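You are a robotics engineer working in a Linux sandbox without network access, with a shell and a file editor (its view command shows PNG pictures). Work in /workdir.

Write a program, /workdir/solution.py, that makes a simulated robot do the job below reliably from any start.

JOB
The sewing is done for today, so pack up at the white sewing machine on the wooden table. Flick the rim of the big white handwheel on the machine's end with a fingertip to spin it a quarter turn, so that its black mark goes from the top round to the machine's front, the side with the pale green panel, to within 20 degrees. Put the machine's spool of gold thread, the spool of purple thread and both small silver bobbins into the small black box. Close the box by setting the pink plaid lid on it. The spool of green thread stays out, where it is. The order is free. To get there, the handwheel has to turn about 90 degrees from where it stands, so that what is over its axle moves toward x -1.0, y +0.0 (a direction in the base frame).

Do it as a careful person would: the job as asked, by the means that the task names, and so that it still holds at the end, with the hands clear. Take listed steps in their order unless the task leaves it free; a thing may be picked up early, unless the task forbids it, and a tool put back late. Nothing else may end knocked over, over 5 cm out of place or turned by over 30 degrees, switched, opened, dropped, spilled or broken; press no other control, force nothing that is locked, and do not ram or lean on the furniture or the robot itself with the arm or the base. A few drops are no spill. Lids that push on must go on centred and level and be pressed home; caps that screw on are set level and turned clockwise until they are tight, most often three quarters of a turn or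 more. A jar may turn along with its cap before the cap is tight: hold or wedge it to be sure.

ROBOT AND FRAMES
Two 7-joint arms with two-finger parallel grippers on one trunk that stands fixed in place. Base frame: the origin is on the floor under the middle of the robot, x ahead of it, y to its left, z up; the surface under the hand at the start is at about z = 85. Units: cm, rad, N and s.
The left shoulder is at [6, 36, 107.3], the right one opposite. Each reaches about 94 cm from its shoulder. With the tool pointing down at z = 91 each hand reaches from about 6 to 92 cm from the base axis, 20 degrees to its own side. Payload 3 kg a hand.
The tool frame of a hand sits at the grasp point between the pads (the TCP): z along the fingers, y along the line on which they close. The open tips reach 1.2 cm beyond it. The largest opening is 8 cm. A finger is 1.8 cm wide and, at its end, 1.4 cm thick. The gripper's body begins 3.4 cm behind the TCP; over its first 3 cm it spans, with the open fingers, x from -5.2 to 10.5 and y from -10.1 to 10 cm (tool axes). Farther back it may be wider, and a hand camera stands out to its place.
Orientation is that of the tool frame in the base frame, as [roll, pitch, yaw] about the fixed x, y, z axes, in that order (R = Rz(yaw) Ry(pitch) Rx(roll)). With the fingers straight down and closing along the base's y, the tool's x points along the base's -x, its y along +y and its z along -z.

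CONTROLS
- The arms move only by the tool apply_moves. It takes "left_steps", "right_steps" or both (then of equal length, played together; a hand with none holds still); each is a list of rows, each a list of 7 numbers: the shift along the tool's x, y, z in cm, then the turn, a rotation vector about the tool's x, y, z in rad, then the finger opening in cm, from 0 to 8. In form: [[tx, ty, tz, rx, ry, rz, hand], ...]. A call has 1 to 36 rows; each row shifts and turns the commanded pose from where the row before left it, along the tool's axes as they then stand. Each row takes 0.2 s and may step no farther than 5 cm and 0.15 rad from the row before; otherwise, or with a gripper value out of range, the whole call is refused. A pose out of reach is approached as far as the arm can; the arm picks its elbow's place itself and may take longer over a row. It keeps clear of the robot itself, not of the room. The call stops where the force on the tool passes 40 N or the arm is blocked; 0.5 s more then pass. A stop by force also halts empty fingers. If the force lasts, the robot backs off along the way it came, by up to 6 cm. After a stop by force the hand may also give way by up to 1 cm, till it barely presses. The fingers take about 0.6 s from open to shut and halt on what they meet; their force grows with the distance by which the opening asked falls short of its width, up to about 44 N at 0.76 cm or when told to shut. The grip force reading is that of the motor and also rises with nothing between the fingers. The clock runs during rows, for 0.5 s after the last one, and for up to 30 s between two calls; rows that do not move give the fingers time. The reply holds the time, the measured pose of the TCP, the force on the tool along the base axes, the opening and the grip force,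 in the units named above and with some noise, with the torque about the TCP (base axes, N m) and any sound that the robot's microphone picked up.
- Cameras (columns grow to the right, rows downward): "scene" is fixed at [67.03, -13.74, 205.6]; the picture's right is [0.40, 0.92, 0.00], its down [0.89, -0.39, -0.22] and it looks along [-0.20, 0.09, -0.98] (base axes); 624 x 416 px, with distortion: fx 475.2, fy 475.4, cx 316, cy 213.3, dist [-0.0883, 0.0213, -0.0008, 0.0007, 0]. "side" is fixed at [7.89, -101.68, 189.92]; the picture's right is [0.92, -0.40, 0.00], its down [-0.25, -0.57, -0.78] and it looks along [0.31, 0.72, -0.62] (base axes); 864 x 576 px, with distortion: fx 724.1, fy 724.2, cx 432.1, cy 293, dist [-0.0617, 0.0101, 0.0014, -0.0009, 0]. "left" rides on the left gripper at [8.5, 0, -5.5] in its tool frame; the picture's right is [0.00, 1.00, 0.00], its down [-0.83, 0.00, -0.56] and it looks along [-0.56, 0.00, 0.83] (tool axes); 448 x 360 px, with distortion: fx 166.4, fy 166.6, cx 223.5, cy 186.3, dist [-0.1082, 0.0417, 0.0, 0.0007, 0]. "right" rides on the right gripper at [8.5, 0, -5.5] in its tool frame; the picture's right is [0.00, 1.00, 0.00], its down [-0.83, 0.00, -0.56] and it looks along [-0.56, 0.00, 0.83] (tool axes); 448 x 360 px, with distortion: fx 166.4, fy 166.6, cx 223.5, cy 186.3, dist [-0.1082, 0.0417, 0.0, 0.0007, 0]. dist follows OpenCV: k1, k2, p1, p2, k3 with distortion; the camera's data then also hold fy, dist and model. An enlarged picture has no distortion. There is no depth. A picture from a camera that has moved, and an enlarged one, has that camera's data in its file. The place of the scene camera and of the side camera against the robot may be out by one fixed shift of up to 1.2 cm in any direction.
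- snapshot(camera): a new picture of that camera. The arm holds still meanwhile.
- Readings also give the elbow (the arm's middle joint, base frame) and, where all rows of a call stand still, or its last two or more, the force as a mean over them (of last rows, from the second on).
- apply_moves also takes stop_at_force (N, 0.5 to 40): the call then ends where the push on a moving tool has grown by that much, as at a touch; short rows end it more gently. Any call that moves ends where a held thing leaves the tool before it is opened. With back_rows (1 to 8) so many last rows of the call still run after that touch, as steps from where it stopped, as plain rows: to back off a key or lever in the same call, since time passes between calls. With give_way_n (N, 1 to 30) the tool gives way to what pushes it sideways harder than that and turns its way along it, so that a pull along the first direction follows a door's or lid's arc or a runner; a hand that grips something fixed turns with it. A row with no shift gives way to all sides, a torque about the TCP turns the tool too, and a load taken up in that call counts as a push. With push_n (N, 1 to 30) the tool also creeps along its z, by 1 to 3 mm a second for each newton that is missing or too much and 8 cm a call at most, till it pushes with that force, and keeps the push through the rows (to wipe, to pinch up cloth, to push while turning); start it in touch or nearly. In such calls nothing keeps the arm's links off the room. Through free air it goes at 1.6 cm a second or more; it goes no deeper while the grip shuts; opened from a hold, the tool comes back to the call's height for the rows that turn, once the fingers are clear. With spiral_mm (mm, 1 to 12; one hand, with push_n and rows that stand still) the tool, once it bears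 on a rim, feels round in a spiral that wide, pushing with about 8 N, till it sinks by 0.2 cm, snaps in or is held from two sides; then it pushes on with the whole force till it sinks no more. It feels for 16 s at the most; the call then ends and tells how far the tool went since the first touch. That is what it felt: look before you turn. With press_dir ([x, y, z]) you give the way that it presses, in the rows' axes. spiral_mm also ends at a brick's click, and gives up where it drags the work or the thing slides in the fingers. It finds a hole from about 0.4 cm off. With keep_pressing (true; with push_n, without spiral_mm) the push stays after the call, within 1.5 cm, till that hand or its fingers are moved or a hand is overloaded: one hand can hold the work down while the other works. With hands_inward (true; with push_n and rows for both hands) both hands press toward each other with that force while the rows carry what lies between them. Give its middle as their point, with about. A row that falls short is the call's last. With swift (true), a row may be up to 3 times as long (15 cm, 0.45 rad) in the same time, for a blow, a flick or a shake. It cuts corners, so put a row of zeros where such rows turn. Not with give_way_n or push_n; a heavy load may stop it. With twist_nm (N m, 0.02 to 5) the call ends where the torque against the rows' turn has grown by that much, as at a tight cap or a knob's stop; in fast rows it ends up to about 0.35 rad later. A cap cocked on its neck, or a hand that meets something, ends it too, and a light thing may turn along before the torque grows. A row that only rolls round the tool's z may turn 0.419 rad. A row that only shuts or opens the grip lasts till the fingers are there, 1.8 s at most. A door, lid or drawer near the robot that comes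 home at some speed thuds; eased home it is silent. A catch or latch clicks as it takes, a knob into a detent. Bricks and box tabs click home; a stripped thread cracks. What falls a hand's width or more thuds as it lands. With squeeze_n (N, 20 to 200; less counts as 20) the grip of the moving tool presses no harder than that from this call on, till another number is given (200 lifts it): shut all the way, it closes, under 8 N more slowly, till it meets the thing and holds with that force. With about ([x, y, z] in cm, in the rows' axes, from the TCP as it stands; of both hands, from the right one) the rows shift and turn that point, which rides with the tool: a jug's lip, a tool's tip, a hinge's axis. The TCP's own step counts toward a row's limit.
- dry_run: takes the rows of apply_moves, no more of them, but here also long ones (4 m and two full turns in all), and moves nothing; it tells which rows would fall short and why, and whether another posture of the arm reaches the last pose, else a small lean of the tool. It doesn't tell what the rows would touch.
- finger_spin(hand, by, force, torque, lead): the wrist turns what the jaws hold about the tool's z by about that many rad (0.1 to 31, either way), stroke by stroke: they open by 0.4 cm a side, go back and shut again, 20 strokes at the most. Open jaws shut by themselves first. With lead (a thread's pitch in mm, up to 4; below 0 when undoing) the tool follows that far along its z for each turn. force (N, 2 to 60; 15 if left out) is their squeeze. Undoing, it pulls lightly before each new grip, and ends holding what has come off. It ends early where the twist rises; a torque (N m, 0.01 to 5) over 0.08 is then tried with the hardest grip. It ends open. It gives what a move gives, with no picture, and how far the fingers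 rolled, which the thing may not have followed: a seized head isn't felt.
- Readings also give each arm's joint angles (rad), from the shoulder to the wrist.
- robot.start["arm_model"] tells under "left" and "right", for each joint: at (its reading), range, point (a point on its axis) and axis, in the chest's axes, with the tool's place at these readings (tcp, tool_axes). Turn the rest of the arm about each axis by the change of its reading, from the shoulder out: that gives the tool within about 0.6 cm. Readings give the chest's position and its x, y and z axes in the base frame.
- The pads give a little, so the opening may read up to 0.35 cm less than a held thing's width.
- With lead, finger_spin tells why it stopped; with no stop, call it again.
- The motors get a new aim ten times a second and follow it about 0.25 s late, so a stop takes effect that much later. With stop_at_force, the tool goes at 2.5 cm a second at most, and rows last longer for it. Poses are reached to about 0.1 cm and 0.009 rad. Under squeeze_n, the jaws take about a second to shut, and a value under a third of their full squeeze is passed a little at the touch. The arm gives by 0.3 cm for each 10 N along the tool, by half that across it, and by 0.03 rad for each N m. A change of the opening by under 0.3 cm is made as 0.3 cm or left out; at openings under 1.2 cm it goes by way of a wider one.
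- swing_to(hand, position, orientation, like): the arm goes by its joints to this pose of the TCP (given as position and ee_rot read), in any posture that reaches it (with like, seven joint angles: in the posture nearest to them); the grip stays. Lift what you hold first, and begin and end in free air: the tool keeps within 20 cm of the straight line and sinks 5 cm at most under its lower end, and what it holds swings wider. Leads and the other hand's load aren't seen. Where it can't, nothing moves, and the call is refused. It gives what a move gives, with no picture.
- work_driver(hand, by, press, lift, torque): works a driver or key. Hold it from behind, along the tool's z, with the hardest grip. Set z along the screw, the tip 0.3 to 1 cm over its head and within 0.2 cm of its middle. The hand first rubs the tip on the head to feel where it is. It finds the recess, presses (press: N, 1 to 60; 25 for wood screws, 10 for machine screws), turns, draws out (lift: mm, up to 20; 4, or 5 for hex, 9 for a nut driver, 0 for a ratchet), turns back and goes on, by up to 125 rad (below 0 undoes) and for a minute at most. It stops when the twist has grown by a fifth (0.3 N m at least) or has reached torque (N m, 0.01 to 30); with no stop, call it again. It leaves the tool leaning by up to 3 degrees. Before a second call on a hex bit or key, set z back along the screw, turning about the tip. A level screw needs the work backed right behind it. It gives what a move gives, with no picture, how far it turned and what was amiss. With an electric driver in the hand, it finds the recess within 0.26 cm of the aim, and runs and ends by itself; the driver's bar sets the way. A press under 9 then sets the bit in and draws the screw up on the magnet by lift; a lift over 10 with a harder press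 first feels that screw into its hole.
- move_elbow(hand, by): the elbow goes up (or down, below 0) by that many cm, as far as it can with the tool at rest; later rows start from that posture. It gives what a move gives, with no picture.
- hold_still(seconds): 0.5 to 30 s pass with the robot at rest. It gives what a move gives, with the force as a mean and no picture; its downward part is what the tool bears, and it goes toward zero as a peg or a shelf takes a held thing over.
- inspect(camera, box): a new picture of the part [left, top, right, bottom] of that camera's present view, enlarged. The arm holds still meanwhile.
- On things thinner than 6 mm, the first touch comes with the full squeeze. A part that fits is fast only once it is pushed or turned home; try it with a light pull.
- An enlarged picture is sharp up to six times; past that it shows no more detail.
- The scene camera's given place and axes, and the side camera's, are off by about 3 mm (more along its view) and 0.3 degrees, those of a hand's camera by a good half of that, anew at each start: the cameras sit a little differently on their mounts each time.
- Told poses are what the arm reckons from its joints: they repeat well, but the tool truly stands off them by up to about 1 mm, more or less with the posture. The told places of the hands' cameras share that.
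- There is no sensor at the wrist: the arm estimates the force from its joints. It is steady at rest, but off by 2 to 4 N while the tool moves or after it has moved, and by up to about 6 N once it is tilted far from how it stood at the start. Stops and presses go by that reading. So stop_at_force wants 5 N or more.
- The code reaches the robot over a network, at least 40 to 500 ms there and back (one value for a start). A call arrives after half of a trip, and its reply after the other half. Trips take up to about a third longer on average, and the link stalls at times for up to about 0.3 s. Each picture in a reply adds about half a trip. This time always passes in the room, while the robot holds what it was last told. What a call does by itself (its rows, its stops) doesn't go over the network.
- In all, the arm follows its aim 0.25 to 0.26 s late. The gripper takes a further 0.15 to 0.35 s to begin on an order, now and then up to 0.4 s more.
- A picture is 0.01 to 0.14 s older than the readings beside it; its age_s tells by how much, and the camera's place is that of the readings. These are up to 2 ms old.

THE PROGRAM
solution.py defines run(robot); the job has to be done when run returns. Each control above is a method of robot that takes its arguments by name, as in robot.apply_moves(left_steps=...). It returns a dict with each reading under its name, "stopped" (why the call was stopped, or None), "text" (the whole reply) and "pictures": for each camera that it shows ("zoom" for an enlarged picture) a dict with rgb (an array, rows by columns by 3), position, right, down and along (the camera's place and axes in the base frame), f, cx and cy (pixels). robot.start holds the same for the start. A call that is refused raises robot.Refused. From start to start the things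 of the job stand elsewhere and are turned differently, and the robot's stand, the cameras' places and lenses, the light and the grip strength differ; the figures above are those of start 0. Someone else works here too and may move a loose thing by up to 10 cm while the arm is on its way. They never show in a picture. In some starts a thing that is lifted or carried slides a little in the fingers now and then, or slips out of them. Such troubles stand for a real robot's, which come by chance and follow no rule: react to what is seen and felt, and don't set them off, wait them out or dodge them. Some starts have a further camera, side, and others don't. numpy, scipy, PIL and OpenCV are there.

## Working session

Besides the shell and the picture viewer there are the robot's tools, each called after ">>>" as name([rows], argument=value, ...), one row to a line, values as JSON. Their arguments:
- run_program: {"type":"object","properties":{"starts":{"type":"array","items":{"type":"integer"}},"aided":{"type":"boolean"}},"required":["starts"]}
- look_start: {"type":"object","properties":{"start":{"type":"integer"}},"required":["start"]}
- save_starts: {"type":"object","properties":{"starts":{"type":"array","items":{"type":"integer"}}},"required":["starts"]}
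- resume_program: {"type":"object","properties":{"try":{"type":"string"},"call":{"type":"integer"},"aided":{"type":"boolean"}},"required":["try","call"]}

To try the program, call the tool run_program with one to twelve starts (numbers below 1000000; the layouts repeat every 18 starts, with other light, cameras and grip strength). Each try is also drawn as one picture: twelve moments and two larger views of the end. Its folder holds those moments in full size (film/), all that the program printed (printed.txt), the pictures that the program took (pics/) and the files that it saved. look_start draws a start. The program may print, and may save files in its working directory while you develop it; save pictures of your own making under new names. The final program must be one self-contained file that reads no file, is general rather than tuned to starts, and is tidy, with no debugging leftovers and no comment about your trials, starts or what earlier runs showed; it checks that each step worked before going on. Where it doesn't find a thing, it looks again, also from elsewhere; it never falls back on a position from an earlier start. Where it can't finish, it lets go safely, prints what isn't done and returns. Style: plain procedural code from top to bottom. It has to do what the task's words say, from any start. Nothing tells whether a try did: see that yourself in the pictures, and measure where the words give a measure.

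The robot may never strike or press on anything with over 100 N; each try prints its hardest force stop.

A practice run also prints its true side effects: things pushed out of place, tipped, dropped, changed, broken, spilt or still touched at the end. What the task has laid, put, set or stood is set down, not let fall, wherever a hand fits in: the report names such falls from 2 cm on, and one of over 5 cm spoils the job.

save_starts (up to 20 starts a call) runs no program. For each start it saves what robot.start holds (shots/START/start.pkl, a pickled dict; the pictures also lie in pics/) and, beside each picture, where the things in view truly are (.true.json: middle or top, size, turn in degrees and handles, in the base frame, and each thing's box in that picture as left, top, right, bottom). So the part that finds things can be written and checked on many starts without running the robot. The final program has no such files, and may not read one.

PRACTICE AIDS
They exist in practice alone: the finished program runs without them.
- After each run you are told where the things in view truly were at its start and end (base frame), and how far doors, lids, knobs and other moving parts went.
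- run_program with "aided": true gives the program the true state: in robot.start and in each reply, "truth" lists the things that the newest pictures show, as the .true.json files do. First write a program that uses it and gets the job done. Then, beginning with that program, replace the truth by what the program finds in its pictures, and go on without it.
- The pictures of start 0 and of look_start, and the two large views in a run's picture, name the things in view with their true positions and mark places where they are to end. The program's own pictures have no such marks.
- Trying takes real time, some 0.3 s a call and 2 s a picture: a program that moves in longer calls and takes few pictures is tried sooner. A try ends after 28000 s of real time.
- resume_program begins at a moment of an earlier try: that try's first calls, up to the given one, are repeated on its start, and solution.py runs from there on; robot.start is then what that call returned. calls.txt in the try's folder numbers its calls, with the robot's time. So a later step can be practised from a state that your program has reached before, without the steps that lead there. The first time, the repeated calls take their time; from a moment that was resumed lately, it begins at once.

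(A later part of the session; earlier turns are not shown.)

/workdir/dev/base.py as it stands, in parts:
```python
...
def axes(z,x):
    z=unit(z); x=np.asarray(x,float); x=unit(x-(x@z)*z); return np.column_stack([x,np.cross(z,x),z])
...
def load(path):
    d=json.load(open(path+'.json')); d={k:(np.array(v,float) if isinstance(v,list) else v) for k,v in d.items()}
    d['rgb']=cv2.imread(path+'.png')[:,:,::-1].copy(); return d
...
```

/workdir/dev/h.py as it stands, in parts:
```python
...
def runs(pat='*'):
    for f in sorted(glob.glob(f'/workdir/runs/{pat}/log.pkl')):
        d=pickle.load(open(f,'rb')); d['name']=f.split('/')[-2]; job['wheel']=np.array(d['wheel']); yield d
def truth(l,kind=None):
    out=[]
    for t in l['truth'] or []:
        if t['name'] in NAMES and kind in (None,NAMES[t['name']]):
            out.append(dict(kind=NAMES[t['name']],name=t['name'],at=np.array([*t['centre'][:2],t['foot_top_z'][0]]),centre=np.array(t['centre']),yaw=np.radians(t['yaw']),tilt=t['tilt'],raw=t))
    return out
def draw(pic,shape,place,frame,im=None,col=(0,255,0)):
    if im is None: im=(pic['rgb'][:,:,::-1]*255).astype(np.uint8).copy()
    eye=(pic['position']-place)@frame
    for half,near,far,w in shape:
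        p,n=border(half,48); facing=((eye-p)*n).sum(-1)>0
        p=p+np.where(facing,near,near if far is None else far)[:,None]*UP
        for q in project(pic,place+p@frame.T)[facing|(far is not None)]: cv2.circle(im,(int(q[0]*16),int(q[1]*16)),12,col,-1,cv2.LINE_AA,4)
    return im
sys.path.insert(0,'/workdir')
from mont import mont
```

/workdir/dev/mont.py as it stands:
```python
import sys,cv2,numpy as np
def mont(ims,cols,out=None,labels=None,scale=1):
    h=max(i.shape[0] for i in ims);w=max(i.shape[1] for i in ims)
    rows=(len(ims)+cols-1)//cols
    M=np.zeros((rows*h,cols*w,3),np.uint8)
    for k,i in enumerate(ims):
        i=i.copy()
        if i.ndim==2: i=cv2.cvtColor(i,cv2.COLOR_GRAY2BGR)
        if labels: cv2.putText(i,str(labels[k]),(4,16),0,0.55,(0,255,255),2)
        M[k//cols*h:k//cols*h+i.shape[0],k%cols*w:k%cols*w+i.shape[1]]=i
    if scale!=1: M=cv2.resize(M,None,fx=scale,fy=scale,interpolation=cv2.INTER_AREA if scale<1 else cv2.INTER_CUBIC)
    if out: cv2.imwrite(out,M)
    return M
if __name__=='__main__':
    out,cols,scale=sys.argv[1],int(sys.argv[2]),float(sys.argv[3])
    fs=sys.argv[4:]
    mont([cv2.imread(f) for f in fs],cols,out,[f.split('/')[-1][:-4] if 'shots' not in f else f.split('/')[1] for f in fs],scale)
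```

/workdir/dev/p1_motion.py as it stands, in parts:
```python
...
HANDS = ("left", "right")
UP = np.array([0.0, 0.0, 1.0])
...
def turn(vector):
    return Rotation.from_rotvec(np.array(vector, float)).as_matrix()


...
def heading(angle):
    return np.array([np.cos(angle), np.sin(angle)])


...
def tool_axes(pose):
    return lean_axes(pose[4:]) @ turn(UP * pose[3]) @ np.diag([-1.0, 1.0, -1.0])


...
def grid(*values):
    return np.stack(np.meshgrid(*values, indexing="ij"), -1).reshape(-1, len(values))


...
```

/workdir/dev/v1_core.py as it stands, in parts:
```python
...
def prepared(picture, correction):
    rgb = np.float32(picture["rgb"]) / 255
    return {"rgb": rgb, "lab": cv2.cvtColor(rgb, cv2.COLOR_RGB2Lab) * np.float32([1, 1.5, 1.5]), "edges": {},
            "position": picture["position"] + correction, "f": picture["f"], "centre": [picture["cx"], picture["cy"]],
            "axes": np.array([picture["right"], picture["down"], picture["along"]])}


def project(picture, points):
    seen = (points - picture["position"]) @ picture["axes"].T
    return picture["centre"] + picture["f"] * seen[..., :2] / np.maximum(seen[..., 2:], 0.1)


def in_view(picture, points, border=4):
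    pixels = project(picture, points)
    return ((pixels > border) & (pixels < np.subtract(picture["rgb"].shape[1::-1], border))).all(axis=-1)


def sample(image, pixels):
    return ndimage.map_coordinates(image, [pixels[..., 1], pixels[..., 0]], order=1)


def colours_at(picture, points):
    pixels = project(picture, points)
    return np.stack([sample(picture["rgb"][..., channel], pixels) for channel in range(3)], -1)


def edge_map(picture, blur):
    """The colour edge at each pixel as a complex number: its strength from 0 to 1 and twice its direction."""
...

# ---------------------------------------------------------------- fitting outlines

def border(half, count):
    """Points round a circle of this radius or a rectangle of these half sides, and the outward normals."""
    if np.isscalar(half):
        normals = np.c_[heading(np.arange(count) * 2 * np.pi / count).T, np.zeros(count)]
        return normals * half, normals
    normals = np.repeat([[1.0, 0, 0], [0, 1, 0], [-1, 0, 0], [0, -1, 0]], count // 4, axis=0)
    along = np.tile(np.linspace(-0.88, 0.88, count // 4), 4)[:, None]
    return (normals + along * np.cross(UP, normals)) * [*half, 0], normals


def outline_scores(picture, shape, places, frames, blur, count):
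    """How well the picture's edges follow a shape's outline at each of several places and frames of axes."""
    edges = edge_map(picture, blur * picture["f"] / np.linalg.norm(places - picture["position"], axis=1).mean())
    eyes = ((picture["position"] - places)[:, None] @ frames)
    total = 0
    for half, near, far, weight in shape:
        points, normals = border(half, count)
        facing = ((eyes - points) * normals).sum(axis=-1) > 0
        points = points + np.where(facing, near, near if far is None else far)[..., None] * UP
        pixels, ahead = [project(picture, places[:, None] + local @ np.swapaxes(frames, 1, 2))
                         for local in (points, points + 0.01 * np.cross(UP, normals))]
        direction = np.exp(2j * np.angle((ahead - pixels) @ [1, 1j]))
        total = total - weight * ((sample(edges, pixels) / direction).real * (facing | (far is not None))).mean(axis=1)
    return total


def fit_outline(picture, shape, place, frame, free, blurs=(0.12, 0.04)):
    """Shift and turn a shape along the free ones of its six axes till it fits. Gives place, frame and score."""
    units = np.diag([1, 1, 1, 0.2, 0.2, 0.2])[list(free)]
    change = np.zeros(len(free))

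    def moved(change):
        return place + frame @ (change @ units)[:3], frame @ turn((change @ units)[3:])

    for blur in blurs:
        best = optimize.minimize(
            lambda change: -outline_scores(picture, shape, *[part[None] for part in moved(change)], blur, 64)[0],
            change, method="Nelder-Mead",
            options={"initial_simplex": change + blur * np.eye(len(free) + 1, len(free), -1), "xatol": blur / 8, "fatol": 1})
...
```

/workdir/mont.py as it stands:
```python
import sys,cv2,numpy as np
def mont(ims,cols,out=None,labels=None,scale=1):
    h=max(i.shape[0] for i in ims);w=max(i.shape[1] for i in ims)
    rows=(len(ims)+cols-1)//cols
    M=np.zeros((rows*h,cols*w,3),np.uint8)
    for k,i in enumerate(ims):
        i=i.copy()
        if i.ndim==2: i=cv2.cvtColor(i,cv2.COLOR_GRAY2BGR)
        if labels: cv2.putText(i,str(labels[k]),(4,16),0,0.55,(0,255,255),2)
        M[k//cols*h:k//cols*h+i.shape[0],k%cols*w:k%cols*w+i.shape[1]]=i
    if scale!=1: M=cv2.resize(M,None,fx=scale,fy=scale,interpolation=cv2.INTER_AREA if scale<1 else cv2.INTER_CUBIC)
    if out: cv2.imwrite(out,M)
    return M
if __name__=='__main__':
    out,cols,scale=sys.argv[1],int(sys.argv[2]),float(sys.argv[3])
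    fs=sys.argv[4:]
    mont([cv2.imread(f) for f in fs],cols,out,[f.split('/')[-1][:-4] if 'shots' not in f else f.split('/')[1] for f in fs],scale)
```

```bash
cd /workdir && cat > dev/joint.py <<'E'
exec(open('/workdir/dev/h.py').read())
from scipy.sparse import lil_matrix
BOX=[((4.36,2.96),0,5.15,1)]
obs=[];cams={};boxes={}
for d in runs('01[349]*'):
    for l in d['log']:
        if l['tag'] in('calib','again box','survey'):
            T=truth(l,'box')
            if not T or T[0]['tilt']>0 or T[0]['at'][2]!=85: continue
            t=T[0]; pic=prepared(l['pic'],np.zeros(3))
            if not in_view(pic,t['centre']+grid([-5,5],[-5,5],[2])).all() and l['tag']=='survey': continue
            key=(d['name'].split('_')[1],l['hand']); bk=(d['name'],*t['at'],t['yaw'])
            if sum(o['cam']==key and o['tag']==l['tag'] for o in obs)>=6: continue
            p,F,s=fit_outline(pic,BOX,t['at'],turn(UP*t['yaw']),(0,1,5) if l['tag']=='survey' else (0,1,2,5),(0.3,0.15,0.06))
            if s<0.45: continue
            pts,n=border(BOX[0][0],64); facing=(((pic['position']-p)@F-pts)*n).sum(-1)>0
            loc=pts+np.where(facing,0,5.15)[:,None]*UP
            px=project(pic,p+loc@F.T); tg=project(pic,p+(loc+0.01*np.cross(UP,n))@F.T)-px; tg/=np.linalg.norm(tg,axis=1)[:,None]; nn=tg@[[0,1],[-1,0]]
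            k=np.linspace(-3,3,61); g=cv2.GaussianBlur(pic['rgb'].mean(2),(0,0),0.8)
            prof=np.abs(sample(g,px[:,None]+nn[:,None]*(k+0.75)[None,:,None])-sample(g,px[:,None]+nn[:,None]*(k-0.75)[None,:,None]))
            ok=(prof.max(1)>0.05)&in_view(pic,p+loc@F.T)&(prof.argmax(1)%60>0)
            w=np.maximum(prof-0.7*prof.max(1)[:,None],0); off=(w@k)/(w.sum(1)+1e-9)
            cams.setdefault(key,len(cams)); boxes.setdefault(bk,(len(boxes),t))
            obs.append(dict(cam=key,box=bk,tag=l['tag'],pic={a:pic[a] for a in('position','axes','f','centre')},A=tool_axes(l['pose']),unit=(pts/[4.36,2.96,1])[ok],facing=facing[ok],target=(px+nn*off[:,None])[ok],nn=nn[ok]))
pickle.dump((obs,cams,boxes),open('/tmp/obs.pkl','wb')); print(len(obs),len(cams),len(boxes))
E
time python dev/joint.py
cat > dev/joint2.py <<'E'
exec(open('/workdir/dev/h.py').read())
from scipy.sparse import lil_matrix
obs,cams,boxes=pickle.load(open('/tmp/obs.pkl','rb'))
nc,nb=len(cams),len(boxes)
def res(v):
    a,b,top,a2,b2=v[:5]; C=v[5:5+6*nc].reshape(-1,6); B=v[5+6*nc:].reshape(-1,3); R=[]
    for o in obs:
        c=C[cams[o['cam']]]; i,t=boxes[o['box']]
        pic=dict(o['pic'],position=o['pic']['position']+o['A']@c[:3],axes=o['pic']['axes']@turn(o['A']@c[3:]/100).T)
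        loc=np.where(o['facing'][:,None],o['unit']*[a2,b2,0],o['unit']*[a,b,0]+UP*top)
        P=t['at']+[B[i,0],B[i,1],0]+loc@turn(UP*(t['yaw']+B[i,2]/100)).T
        R.append(((project(pic,P)-o['target'])*o['nn']).sum(1)*(0.4 if o['tag']!='survey' else 0.6))
    return np.r_[np.concatenate(R),(C/0.3).ravel(),(B/[0.05,0.05,0.5]).ravel()*0.5,(top-5.15)*30]
v=np.r_[4.36,2.96,5.15,4.36,2.96,np.zeros(6*nc+3*nb)]
Sp=lil_matrix((len(res(v)),len(v))); r=0
for o in obs:
    n=len(o['nn']); Sp[r:r+n,:5]=1; j=5+6*cams[o['cam']]; Sp[r:r+n,j:j+6]=1; j=5+6*nc+3*boxes[o['box']][0]; Sp[r:r+n,j:j+3]=1; r+=n
for j in range(5,len(v)): Sp[r,j]=1; r+=1
Sp[r,2]=1
s=optimize.least_squares(res,v,jac_sparsity=Sp,loss='soft_l1',max_nfev=40,x_scale='jac')
print(s.x[:5].round(3),np.median(np.abs(s.fun)))
C=s.x[5:5+6*nc].reshape(-1,6)
for k,i in cams.items(): print(k,C[i])
print(C.mean(0),C.std(0)); print(s.x[5+6*nc:].reshape(-1,3).std(0))
pickle.dump({k:C[i] for k,i in cams.items()},open('/workdir/dev/camerr.pkl','wb'))
E
time python dev/joint2.py
```

```text
158 20 24
[4.39 2.99 5.15 4.33 2.96] 0.21306494161172707
('start10', 'right') [-0.3  -0.05 -0.02  0.21 -0.11 -0.17]
('start10', 'left') [-0.22 -0.04  0.01 -0.28 -0.07  0.15]
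('start2', 'right') [ 0.29 -0.18 -0.48 -0.49 -0.57 -0.1 ]
('start2', 'left') [-0.32 -0.17 -0.17 -0.02  0.36  0.17]
('start17', 'right') [-0.34 -0.03 -0.23 -0.21  0.1   0.45]
('start17', 'left') [ 0.28  0.06 -0.3   0.31 -0.24 -0.06]
('start6', 'left') [ 0.3  -0.27 -0.44  0.09  0.87 -0.56]
('start6', 'right') [-0.21  0.07  0.21 -0.13  0.09  0.09]
('start21', 'left') [-0.19  0.01  0.09 -0.2  -0.44  0.2 ]
('start21', 'right') [ 0.22  0.18 -0.22 -0.48 -0.15 -0.07]
('start22', 'right') [-0.12 -0.04 -0.21 -0.25  0.19  0.02]
('start22', 'left') [-0.01 -0.16 -0.08 -0.1   0.13 -0.01]
('start23', 'left') [ 0.08  0.14 -0.23  0.25 -0.16 -0.08]
('start23', 'right') [-0.15  0.16  0.22 -0.25 -0.57  0.47]
('start24', 'left') [ 0.18  0.07 -0.09 -0.5  -0.21  0.32]
('start24', 'right') [ 0.23 -0.03 -0.09  0.26 -0.29 -0.13]
('start26', 'left') [-0.06  0.11 -0.2  -0.27  0.05 -0.43]
('start26', 'right') [-0.17  0.07  0.    0.29  0.6  -1.58]
('start31', 'right') [-0.04 -0.17 -0.17 -0.29  0.    0.05]
('start31', 'left') [-0.03  0.    0.02  0.09 -0.13  0.54]
[-0.03 -0.01 -0.12 -0.1  -0.03 -0.04] [0.21 0.12 0.18 0.26 0.35 0.45]
[0.13 0.07 0.66]
real	0m51.046s
user	0m40.726s
sys	0m10.603s

real	0m7.053s
user	0m6.954s
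sys	0m0.205s
```

```bash
cd /workdir && cat > /tmp/t2.py <<'E'
exec(open('/workdir/dev/h.py').read())
CE=pickle.load(open('/workdir/dev/camerr.pkl','rb'))
ims=[];lab=[]
for d in runs('01[49]*'):
    seen=set()
    for l in d['log']:
        if l['tag'] in('again bobbin','again purple','again lid','held bobbin') and (l['pose'][2]<93 or 'held' in l['tag']) and (l['hand'],l['tag']) not in seen and l['tag']=='again lid':
            seen.add((l['hand'],l['tag']))
            c=CE[(d['name'].split('_')[1],l['hand'])]; A=tool_axes(l['pose'])
            pic=prepared(l['pic'],A@c[:3]); pic['axes']=pic['axes']@turn(A@c[3:]/100).T
            w=l['width']/2
            row=[]
            for side in(-1,1):
                g=grid(np.arange(2,-3.5,-0.02),np.arange(-0.6,3,0.02)[::side]); P=np.c_[np.full(len(g),0.92),side*(w+g[:,1]),g[:,0]]
                row.append((colours_at(pic,l['pose'][:3]+P@A.T).reshape(275,180,3)[:,:,::-1]*255).astype(np.uint8))
            im=np.hstack(row); 
            for z in(1.2,): im[int(round((2-z)/0.02)),::4]=(0,255,0)
            im[::4,150]=(0,255,0); im[::4,210]=(0,255,0)
            ims.append(im); lab.append(d['name'][4:]+l['hand'][0]+' %.2f'%l['width'])
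mont(ims,4,'v/a.png',lab,1.2); print(len(ims))
E
python /tmp/t2.py
```

```text
10
```

View /workdir/v/a.png

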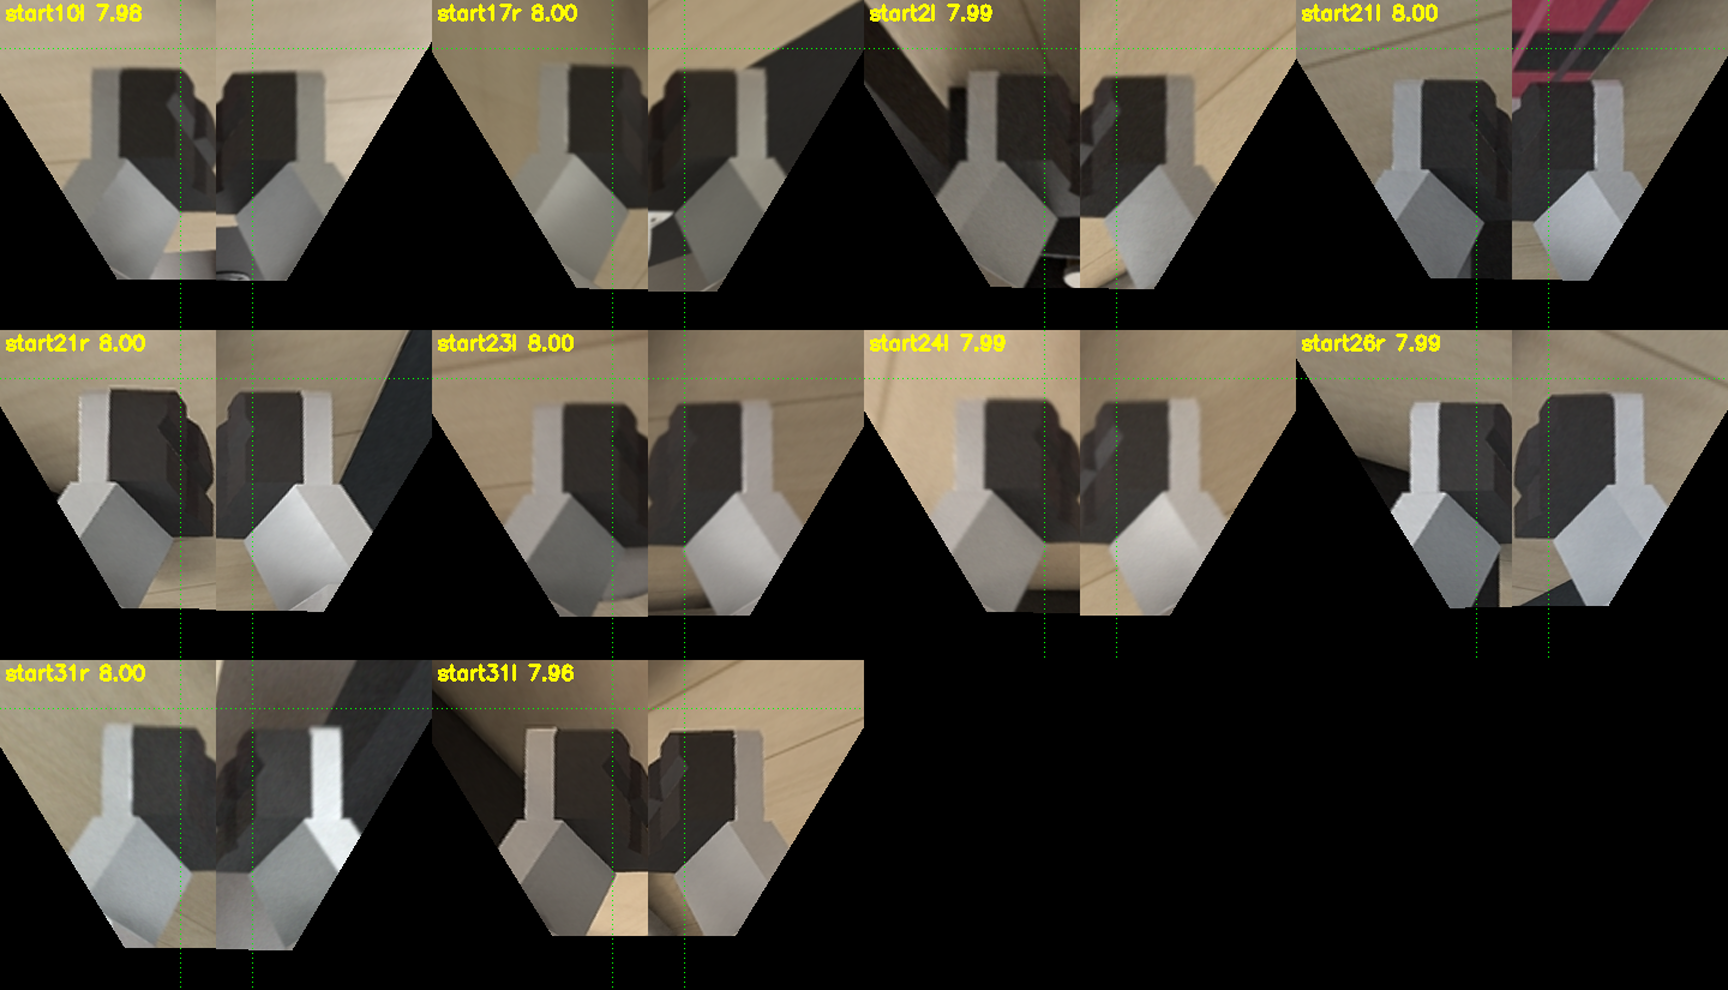

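```bash
cd /workdir && python - <<'E'
s=open('dev/v1_core.py').read()
i=s.index('# ---------------------------------------------------------------- fitting outlines')
s=s[:i]+'''# ---------------------------------------------------------------- fitting outlines

def border(half, count):
    """Points round a circle of this radius or a rectangle of these half sides, and the outward normals."""
    if np.isscalar(half):
        normals = np.c_[heading(np.arange(count) * 2 * np.pi / count).T, np.zeros(count)]
        return normals * half, normals
    normals = np.repeat([[1.0, 0, 0], [0, 1, 0], [-1, 0, 0], [0, -1, 0]], count // 4, axis=0)
    along = np.tile(np.linspace(-0.88, 0.88, count // 4), 4)[:, None]
    return (normals + along * np.cross(UP, normals)) * [*half, 0], normals


def prism(half, near, far=None, weight=1.0):
    """The outline of a cylinder or block: at one height on the camera's side and at another, if any, beyond.

    An outline has rows of a point, the direction of the edge, the outward normal,
    and the weights on the near and on the far side with the rise between the two.
    """
    points, normals = border(half, 64)
    extras = np.tile([weight / 64, weight / 64 * (far is not None), (far or near) - near], (64, 1))
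    return np.stack([points + near * UP, np.cross(UP, normals), normals, extras], axis=1)


def line(start, end, weight):
    return np.array([[point, np.subtract(end, start), UP, [weight / 8, weight / 8, 0]]
                     for point in np.linspace(start, end, 8)])


def outline_scores(picture, outline, places, frames, blur):
    """How well the picture's edges follow an outline at each of several places and frames of axes."""
    edges = edge_map(picture, blur * picture["f"] / np.linalg.norm(places - picture["position"], axis=1).mean())
    points, tangents, normals, extras = np.swapaxes(outline, 0, 1)
    beyond = (((picture["position"] - places)[:, None] @ frames - points) * normals).sum(axis=-1) < 0
    points = points + (beyond * extras[:, 2])[..., None] * UP
    pixels, ahead = [project(picture, places[:, None] + local @ np.swapaxes(frames, 1, 2))
                     for local in (points, points + 0.01 * tangents)]
    agreement = -(sample(edges, pixels) * np.exp(-2j * np.angle((ahead - pixels) @ [1, 1j]))).real
    return (agreement * np.where(beyond, extras[:, 1], extras[:, 0])).sum(axis=1)


def fit_outline(picture, outline, place, frame, free, blurs=(0.12, 0.04)):
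    """Shift and turn an outline along the free ones of its six axes till it fits. Gives place, frame and score."""
    units = np.diag([1, 1, 1, 0.2, 0.2, 0.2])[list(free)]
    change = np.zeros(len(free))

    def moved(change):
        return place + frame @ (change @ units)[:3], frame @ turn((change @ units)[3:])

    for blur in blurs:
        simplex = change + blur * np.eye(len(free) + 1, len(free), -1)
        best = optimize.minimize(
            lambda change: -outline_scores(picture, outline, *[part[None] for part in moved(change)], blur)[0],
            change, method="Nelder-Mead", options={"initial_simplex": simplex, "xatol": blur / 8, "fatol": 1})
        change = best.x
    return *moved(change), -best.fun
'''
open('dev/v1_core.py','w').write(s)
s=open('dev/h.py').read()
i=s.index('def draw'); j=s.index('sys.path')
s=s[:i]+'''def draw(pic,o,place,frame,im=None,col=(0,255,0)):
    if im is None: im=(pic['rgb'][:,:,::-1]*255).astype(np.uint8).copy()
    eye=(pic['position']-place)@frame
    p,t,n,e=np.swapaxes(o,0,1); b=((eye-p)*n).sum(-1)<0
    p=p+(b*e[:,2])[:,None]*UP
    for q in project(pic,place+p@frame.T)[np.where(b,e[:,1],e[:,0])>0]: cv2.circle(im,(int(np.clip(q[0],-999,999)*16),int(np.clip(q[1],-999,999)*16)),12,col,-1,cv2.LINE_AA,4)
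    return im
'''+s[j:]
open('dev/h.py','w').write(s)
E
cat > /tmp/t3.py <<'E'
exec(open('/workdir/dev/h.py').read())
CE=pickle.load(open('/workdir/dev/camerr.pkl','rb'))
BOX=prism((4.37,2.98),0,5.15)
def fing(w):
  return np.vstack([line([0.92,s*(w+0.96),-0.55],[0.92,s*(w+0.96),0.7],0.17) for s in(-1,1)]+[line([0.92,s*(w+0.25),0.83],[0.92,s*(w+1.3),0.83],0.17) for s in(-1,1)]+[line([0.7,s*(w+0.92),-0.7],[-0.7,s*(w+0.92),-0.7],0.16) for s in(-1,1)])
ims=[];R=[]
for d in runs('01[49]*'):
    for h in HANDS:
        S=[]
        for l in d['log']:
            if l['hand']==h and l['tag'] in('again lid',) and l['pose'][2]<93:
                A=tool_axes(l['pose']); pic=prepared(l['pic'],np.zeros(3)); F=fing(4.0)
                p,_,s=fit_outline(pic,F,l['pose'][:3],A,(0,1,2),(0.25,0.12,0.04))
                S.append([*(A.T@(l['pose'][:3]-p)),s])
        if not S: continue
        ims.append(draw(pic,F,p,A)[150:]); S=np.array(S); c=np.median(S,0)[:3]; E=[]
        for l in d['log']:
            if l['hand']==h and l['tag'] in('calib','again box'):
                A=tool_axes(l['pose']); pic=prepared(l['pic'],A@c); t=truth(l,'box')[0]
                p,F,s=fit_outline(pic,BOX,t['at'],turn(UP*t['yaw']),(0,1,2,5),(0.2,0.1,0.04))
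                E.append([*(A.T@(p-t['at'])),s])
        E=np.array(E); R.append(np.r_[c,np.median(E,0)[:3]])
        print(d['name'],h[0],len(S),'finger',np.median(S,0),S.std(0)[:3],'joint',CE[(d['name'].split('_')[1],h)][:3],'box err',np.median(E,0),E.std(0)[:3])
print(np.mean(R,0),np.std(R,0))
mont(ims,4,'v/a.png')
E
python /tmp/t3.py
```

```text
014_start10 l 1 finger [-0.04  0.09 -0.21  0.66] [0. 0. 0.] joint [-0.22 -0.04  0.01] box err [ 0.15  0.08 -0.28  0.68] [0.08 0.03 0.08]
014_start17 r 4 finger [-0.09 -0.09 -0.48  0.63] [0.13 0.04 0.05] joint [-0.34 -0.03 -0.23] box err [ 0.26 -0.11 -0.29  0.61] [0.17 0.05 0.15]
014_start2 l 1 finger [-0.03 -0.23 -0.37  0.59] [0. 0. 0.] joint [-0.32 -0.17 -0.17] box err [ 0.17  0.03 -0.22  0.55] [0.14 0.06 0.24]
019_start21 l 1 finger [0.01 0.07 0.02 0.64] [0. 0. 0.] joint [-0.19  0.01  0.09] box err [ 0.26  0.04 -0.16  0.67] [0.07 0.03 0.03]
019_start21 r 2 finger [ 0.18  0.4  -0.39  0.66] [0.02 0.02 0.02] joint [ 0.22  0.18 -0.22] box err [-0.01  0.21 -0.21  0.62] [0.13 0.1  0.04]
019_start23 l 2 finger [ 0.24  0.03 -0.36  0.65] [0.01 0.03 0.01] joint [ 0.08  0.14 -0.23] box err [ 0.16 -0.04 -0.2   0.63] [0.07 0.04 0.16]
019_start24 l 2 finger [ 0.21  0.06 -0.24  0.63] [0.06 0.06 0.01] joint [ 0.18  0.07 -0.09] box err [ 0.15 -0.09 -0.25  0.64] [0.14 0.03 0.18]
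019_start26 r 1 finger [ 0.06 -0.01 -0.19  0.68] [0. 0. 0.] joint [-0.17  0.07  0.  ] box err [ 0.12 -0.09 -0.26  0.64] [0.11 0.16 0.03]
019_start31 l 1 finger [ 0.13 -0.01 -0.17  0.67] [0. 0. 0.] joint [-0.03  0.    0.02] box err [ 0.17  0.02 -0.27  0.72] [0.17 0.11 0.18]
019_start31 r 2 finger [ 0.03 -0.17 -0.4   0.64] [0.07 0.1  0.  ] joint [-0.04 -0.17 -0.17] box err [-0.   -0.1  -0.22  0.58] [0.27 0.13 0.24]
[ 0.07  0.01 -0.28  0.14 -0.   -0.24] [0.11 0.16 0.14 0.09 0.1  0.04]
```

```bash
cd /workdir && python - <<'E'
s=open('/tmp/t3.py').read()
s=s.replace("F=fing(4.0)\n","F=fing(4.0); l['pose']=np.r_[pic['position']-A@d['lens'][h]['mount'],l['pose'][3:]]\n")
s=s.replace("ims.append(draw(pic,F,p,A)[150:])","ims.append(draw(pic,F,p,A)[150:]); ")
s=s.replace("; ; ","; ")
s=s.replace("pic=prepared(l['pic'],A@c)","pic=prepared(l['pic'],A@(c+[-0.14,0,0.24]))")
s=s.replace("E.append([*(A.T@(p-t['at'])),s])","E.append([*(A.T@(p-t['at'])),s,*(p-t['at'])[:2]])")
s=s.replace("E.std(0)[:3])","E.std(0))").replace("'joint',CE[(d['name'].split('_')[1],h)][:3],","")
open('/tmp/t3.py','w').write(s)
E
python /tmp/t3.py; python - <<'E'
import pickle,numpy as np
d=pickle.load(open('/workdir/runs/019_start23/log.pkl','rb'))
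l=d['log'][21]; print({k:v for k,v in l['pic'].items() if k!='rgb'},l['pose'],d['lens'][l['hand']])
E
```

```text
014_start10 l 1 finger [-0.06 -0.05 -0.24  0.66] [0. 0. 0.] box err [ 0.   -0.05 -0.07  0.68 -0.04 -0.04] [0.07 0.03 0.05 0.05 0.07 0.04]
014_start17 r 4 finger [-0.36 -0.06 -0.46  0.63] [0.01 0.02 0.01] box err [-0.15 -0.05 -0.03  0.61 -0.02  0.04] [0.08 0.05 0.02 0.04 0.15 0.1 ]
014_start2 l 1 finger [ 0.02 -0.12 -0.37  0.59] [0. 0. 0.] box err [0.08 0.13 0.01 0.56 0.14 0.07] [0.11 0.06 0.02 0.06 0.09 0.03]
019_start21 l 1 finger [-0.03  0.09 -0.02  0.64] [0. 0. 0.] box err [ 0.08  0.06  0.05  0.66 -0.04  0.02] [0.07 0.03 0.04 0.05 0.11 0.09]
019_start21 r 2 finger [ 0.15  0.39 -0.4   0.66] [0.   0.   0.01] box err [-0.18  0.2   0.03  0.62 -0.28  0.06] [0.13 0.1  0.04 0.05 0.18 0.1 ]
019_start23 l 2 finger [ 0.23  0.04 -0.34  0.65] [0.   0.01 0.  ] box err [ 0.02 -0.04  0.04  0.63 -0.01  0.  ] [0.04 0.04 0.02 0.06 0.03 0.06]
019_start24 l 2 finger [ 0.16  0.1  -0.22  0.63] [0.   0.   0.01] box err [-0.04 -0.05  0.01  0.64 -0.04 -0.06] [0.14 0.03 0.18 0.06 0.13 0.04]
019_start26 r 1 finger [-0.   -0.05 -0.14  0.68] [0. 0. 0.] box err [-0.08 -0.13  0.04  0.64  0.05  0.09] [0.11 0.16 0.03 0.02 0.12 0.18]
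019_start31 l 1 finger [ 0.12  0.06 -0.15  0.67] [0. 0. 0.] box err [ 0.05  0.08 -0.02  0.72  0.13 -0.06] [0.1  0.11 0.11 0.08 0.09 0.11]
019_start31 r 2 finger [-0.05 -0.15 -0.33  0.64] [0.   0.   0.01] box err [-0.23 -0.07  0.09  0.58 -0.01  0.02] [0.35 0.06 0.58 0.11 0.36 0.17]
[ 0.02  0.03 -0.27 -0.05  0.01  0.02] [0.16 0.14 0.13 0.11 0.1  0.04]
{'position': array([ 20.6 ,  -5.41, 108.34]), 'right': array([0.0853, 0.9963, 0.0028]), 'down': array([ 0.8241, -0.0721,  0.5619]), 'along': array([ 0.56  , -0.0456, -0.8272]), 'f': 405.7, 'cx': 223.1, 'cy': 422.5, 'age_s': 0.039} [ 2.90000000e+01 -6.03000000e+00  1.02920000e+02 -8.35926536e-02
  2.99969811e-04  3.58010865e-03] {'f': 166.4, 'fy': 166.6, 'cx': 223.5, 'cy': 186.3, 'dist': array([-0.1082,  0.0417,  0.    ,  0.0007,  0.    ]), 'shape': (360, 448), 'mount': array([ 8.4499274 , -0.12719941, -5.37994863]), 'in_tool': {'right': array([-3.07346287e-04,  1.00000019e+00, -6.07346528e-04]), 'down': array([-8.26600388e-01, -6.39326198e-04, -5.62699786e-01]), 'along': array([-5.62700079e-01,  3.70198739e-04,  8.26599918e-01])}}
```

```bash
cd /workdir && cat >> dev/h.py <<'E'
def fing(w):
  return np.vstack([line([0.82,s*(w+0.96),-0.33],[0.82,s*(w+0.96),0.92],0.17) for s in(-1,1)]+[line([0.82,s*(w+0.25),1.05],[0.82,s*(w+1.3),1.05],0.17) for s in(-1,1)]+[line([0.6,s*(w+0.92),-0.48],[-0.8,s*(w+0.92),-0.48],0.16) for s in(-1,1)])
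def tool_pose(d,l):
    A=tool_axes(l['pose']); return np.r_[l['pic']['position']-A@d['lens'][l['hand']]['mount'],l['pose'][3:]]
try: CAL=pickle.load(open('/workdir/dev/cal.pkl','rb'))
except Exception: CAL={}
def pic_of(d,l):
    if 'correction' in l: return prepared(l['pic'],l['correction'])
    return prepared(l['pic'],tool_axes(l['pose'])@CAL.get((d['name'].split('_')[1],l['hand']),np.zeros(3)))
E
cat > /tmp/t4.py <<'E'
exec(open('/workdir/dev/h.py').read())
CE=pickle.load(open('/workdir/dev/camerr.pkl','rb')); S={}
for d in runs('01[349]*'):
    for l in d['log']:
        if (l['tag'] in('again lid','again bobbin','again purple') and l['pose'][2]<95) or l['tag'] in('held bobbin','held purple'):
            A=tool_axes(l['pose']); pic=prepared(l['pic'],np.zeros(3)); P=tool_pose(d,l)[:3]
            if not l['tag'] in('again lid','held bobbin','held purple'): continue
            w=4.0 if l['tag']=='again lid' else l['width']/2
            k=(d['name'].split('_')[1],l['hand'])
            p,_,s=fit_outline(pic,fing(w),P,A,(0,1,2),(0.25,0.12,0.04))
            S.setdefault(k,{}).setdefault(l['tag']=='again lid',[]).append(A.T@(P-p))
C={}
for k in CE:
    v=S.get(k,{}); print(k,CE[k][:3],{a:np.median(b,0) for a,b in v.items()})
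    C[k]=np.median(v[True],0) if True in v else CE[k][:3]
pickle.dump(C,open('/workdir/dev/cal.pkl','wb'))
E
python /tmp/t4.py
cat > /tmp/t5.py <<'E'
exec(open('/workdir/dev/h.py').read())
O={'spool':np.vstack([prism(1.3,4.0,4.2,0.6),prism(0.33,4.2,4.2,0.2),prism(1.3,0,None,0.2),prism(1.13,0.2,None,0.2)]),'bobbin':np.vstack([prism(1,1.15,1.2,0.8),prism(1,0,None,0.4)]),'lid':prism((4.8,3.4),0,2.4)}
ims=[]
for d in runs('019_start2[134]'):
  for tag,k in(('again purple','spool'),('again gold','spool'),('again bobbin','bobbin'),('again lid','lid')):
    l=[l for l in d['log'] if l['tag']==tag][1]; pic=pic_of(d,l); t=min(truth(l,k),key=lambda t:np.linalg.norm(t['centre']-l['point']))
    p,F,s=fit_outline(pic,O[k],t['at'],turn(UP*t['yaw']),(0,1,5) if k=='lid' else (0,1),(0.2,0.1,0.04))
    p2,F2,s2=fit_outline(pic,O[k],p,F,(0,1,2),(0.04,))
    print(tag,p-t['at'],round(s,2),p2-t['at'],round(s2,2)); ims.append(draw(pic,O[k],p,F)[20:320,74:374])
mont(ims,4,'v/a.png',None,1.4)
E
python /tmp/t5.py
```

```text
('start10', 'right') [-0.3  -0.05 -0.02] {}
('start10', 'left') [-0.22 -0.04  0.01] {False: array([-0.03, -0.04, -0.12]), True: array([-0.16, -0.05, -0.02])}
('start2', 'right') [ 0.29 -0.18 -0.48] {False: array([ 0.4 ,  0.03, -0.65])}
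('start2', 'left') [-0.32 -0.17 -0.17] {False: array([ 0.09, -0.12, -0.27]), True: array([-0.08, -0.12, -0.15])}
('start17', 'right') [-0.34 -0.03 -0.23] {True: array([-0.46, -0.06, -0.24])}
('start17', 'left') [ 0.28  0.06 -0.3 ] {False: array([ 0.39,  0.11, -0.4 ])}
('start6', 'left') [ 0.3  -0.27 -0.44] {False: array([ 0.66, -0.26, -0.48])}
('start6', 'right') [-0.21  0.07  0.21] {}
('start21', 'left') [-0.19  0.01  0.09] {False: array([-0.01,  0.09,  0.07]), True: array([-0.13,  0.09,  0.2 ])}
('start21', 'right') [ 0.22  0.18 -0.22] {True: array([ 0.05,  0.39, -0.18])}
('start22', 'right') [-0.12 -0.04 -0.21] {False: array([ 0.15,  0.1 , -0.37])}
('start22', 'left') [-0.01 -0.16 -0.08] {}
('start23', 'left') [ 0.08  0.14 -0.23] {False: array([ 0.28,  0.02, -0.27]), True: array([ 0.13,  0.04, -0.12])}
('start23', 'right') [-0.15  0.16  0.22] {False: array([-0.13,  0.23,  0.12])}
('start24', 'left') [ 0.18  0.07 -0.09] {False: array([ 0.24,  0.08, -0.12]), True: array([ 0.06,  0.1 , -0.  ])}
('start24', 'right') [ 0.23 -0.03 -0.09] {}
('start26', 'left') [-0.06  0.11 -0.2 ] {False: array([ 0.06,  0.2 , -0.18])}
('start26', 'right') [-0.17  0.07  0.  ] {False: array([ 0.05, -0.06, -0.06]), True: array([-0.11, -0.05,  0.08])}
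('start31', 'right') [-0.04 -0.17 -0.17] {True: array([-0.15, -0.14, -0.11])}
('start31', 'left') [-0.03  0.    0.02] {False: array([ 0.12,  0.04, -0.07]), True: array([0.  , 0.06, 0.07])}
again purple [-0.13 -0.03  0.  ] 0.67 [-0.09 -0.01 -0.05] 0.67
again gold [-0.    0.29  0.  ] 0.37 [ 0.08  0.16 -0.11] 0.39
again bobbin [0.2  0.02 0.  ] 0.63 [ 0.09 -0.06 -0.16] 0.64
again lid [-0.67 -0.44  0.  ] 0.36 [-0.32 -0.49 -0.22] 0.48
again purple [-0.05  0.02  0.  ] 0.57 [-0.06  0.02  0.01] 0.57
again gold [-0.05  0.17  0.  ] 0.36 [-0.06  0.2   0.02] 0.36
again bobbin [ 0.06 -0.06  0.  ] 0.56 [ 0.08 -0.06 -0.02] 0.56
again lid [-0.04  0.    0.  ] 0.45 [ 0.06 -0.03 -0.18] 0.57
again purple [-0.01 -0.02  0.  ] 0.55 [-0.02 -0.01  0.01] 0.55
again gold [-0.03 -0.01  0.  ] 0.4 [-0.09  0.07  0.08] 0.41
again bobbin [ 0.03 -0.02  0.  ] 0.47 [ 0.11 -0.02 -0.11] 0.47
again lid [-0.03 -0.01  0.  ] 0.52 [ 0.08 -0.11 -0.24] 0.62
```

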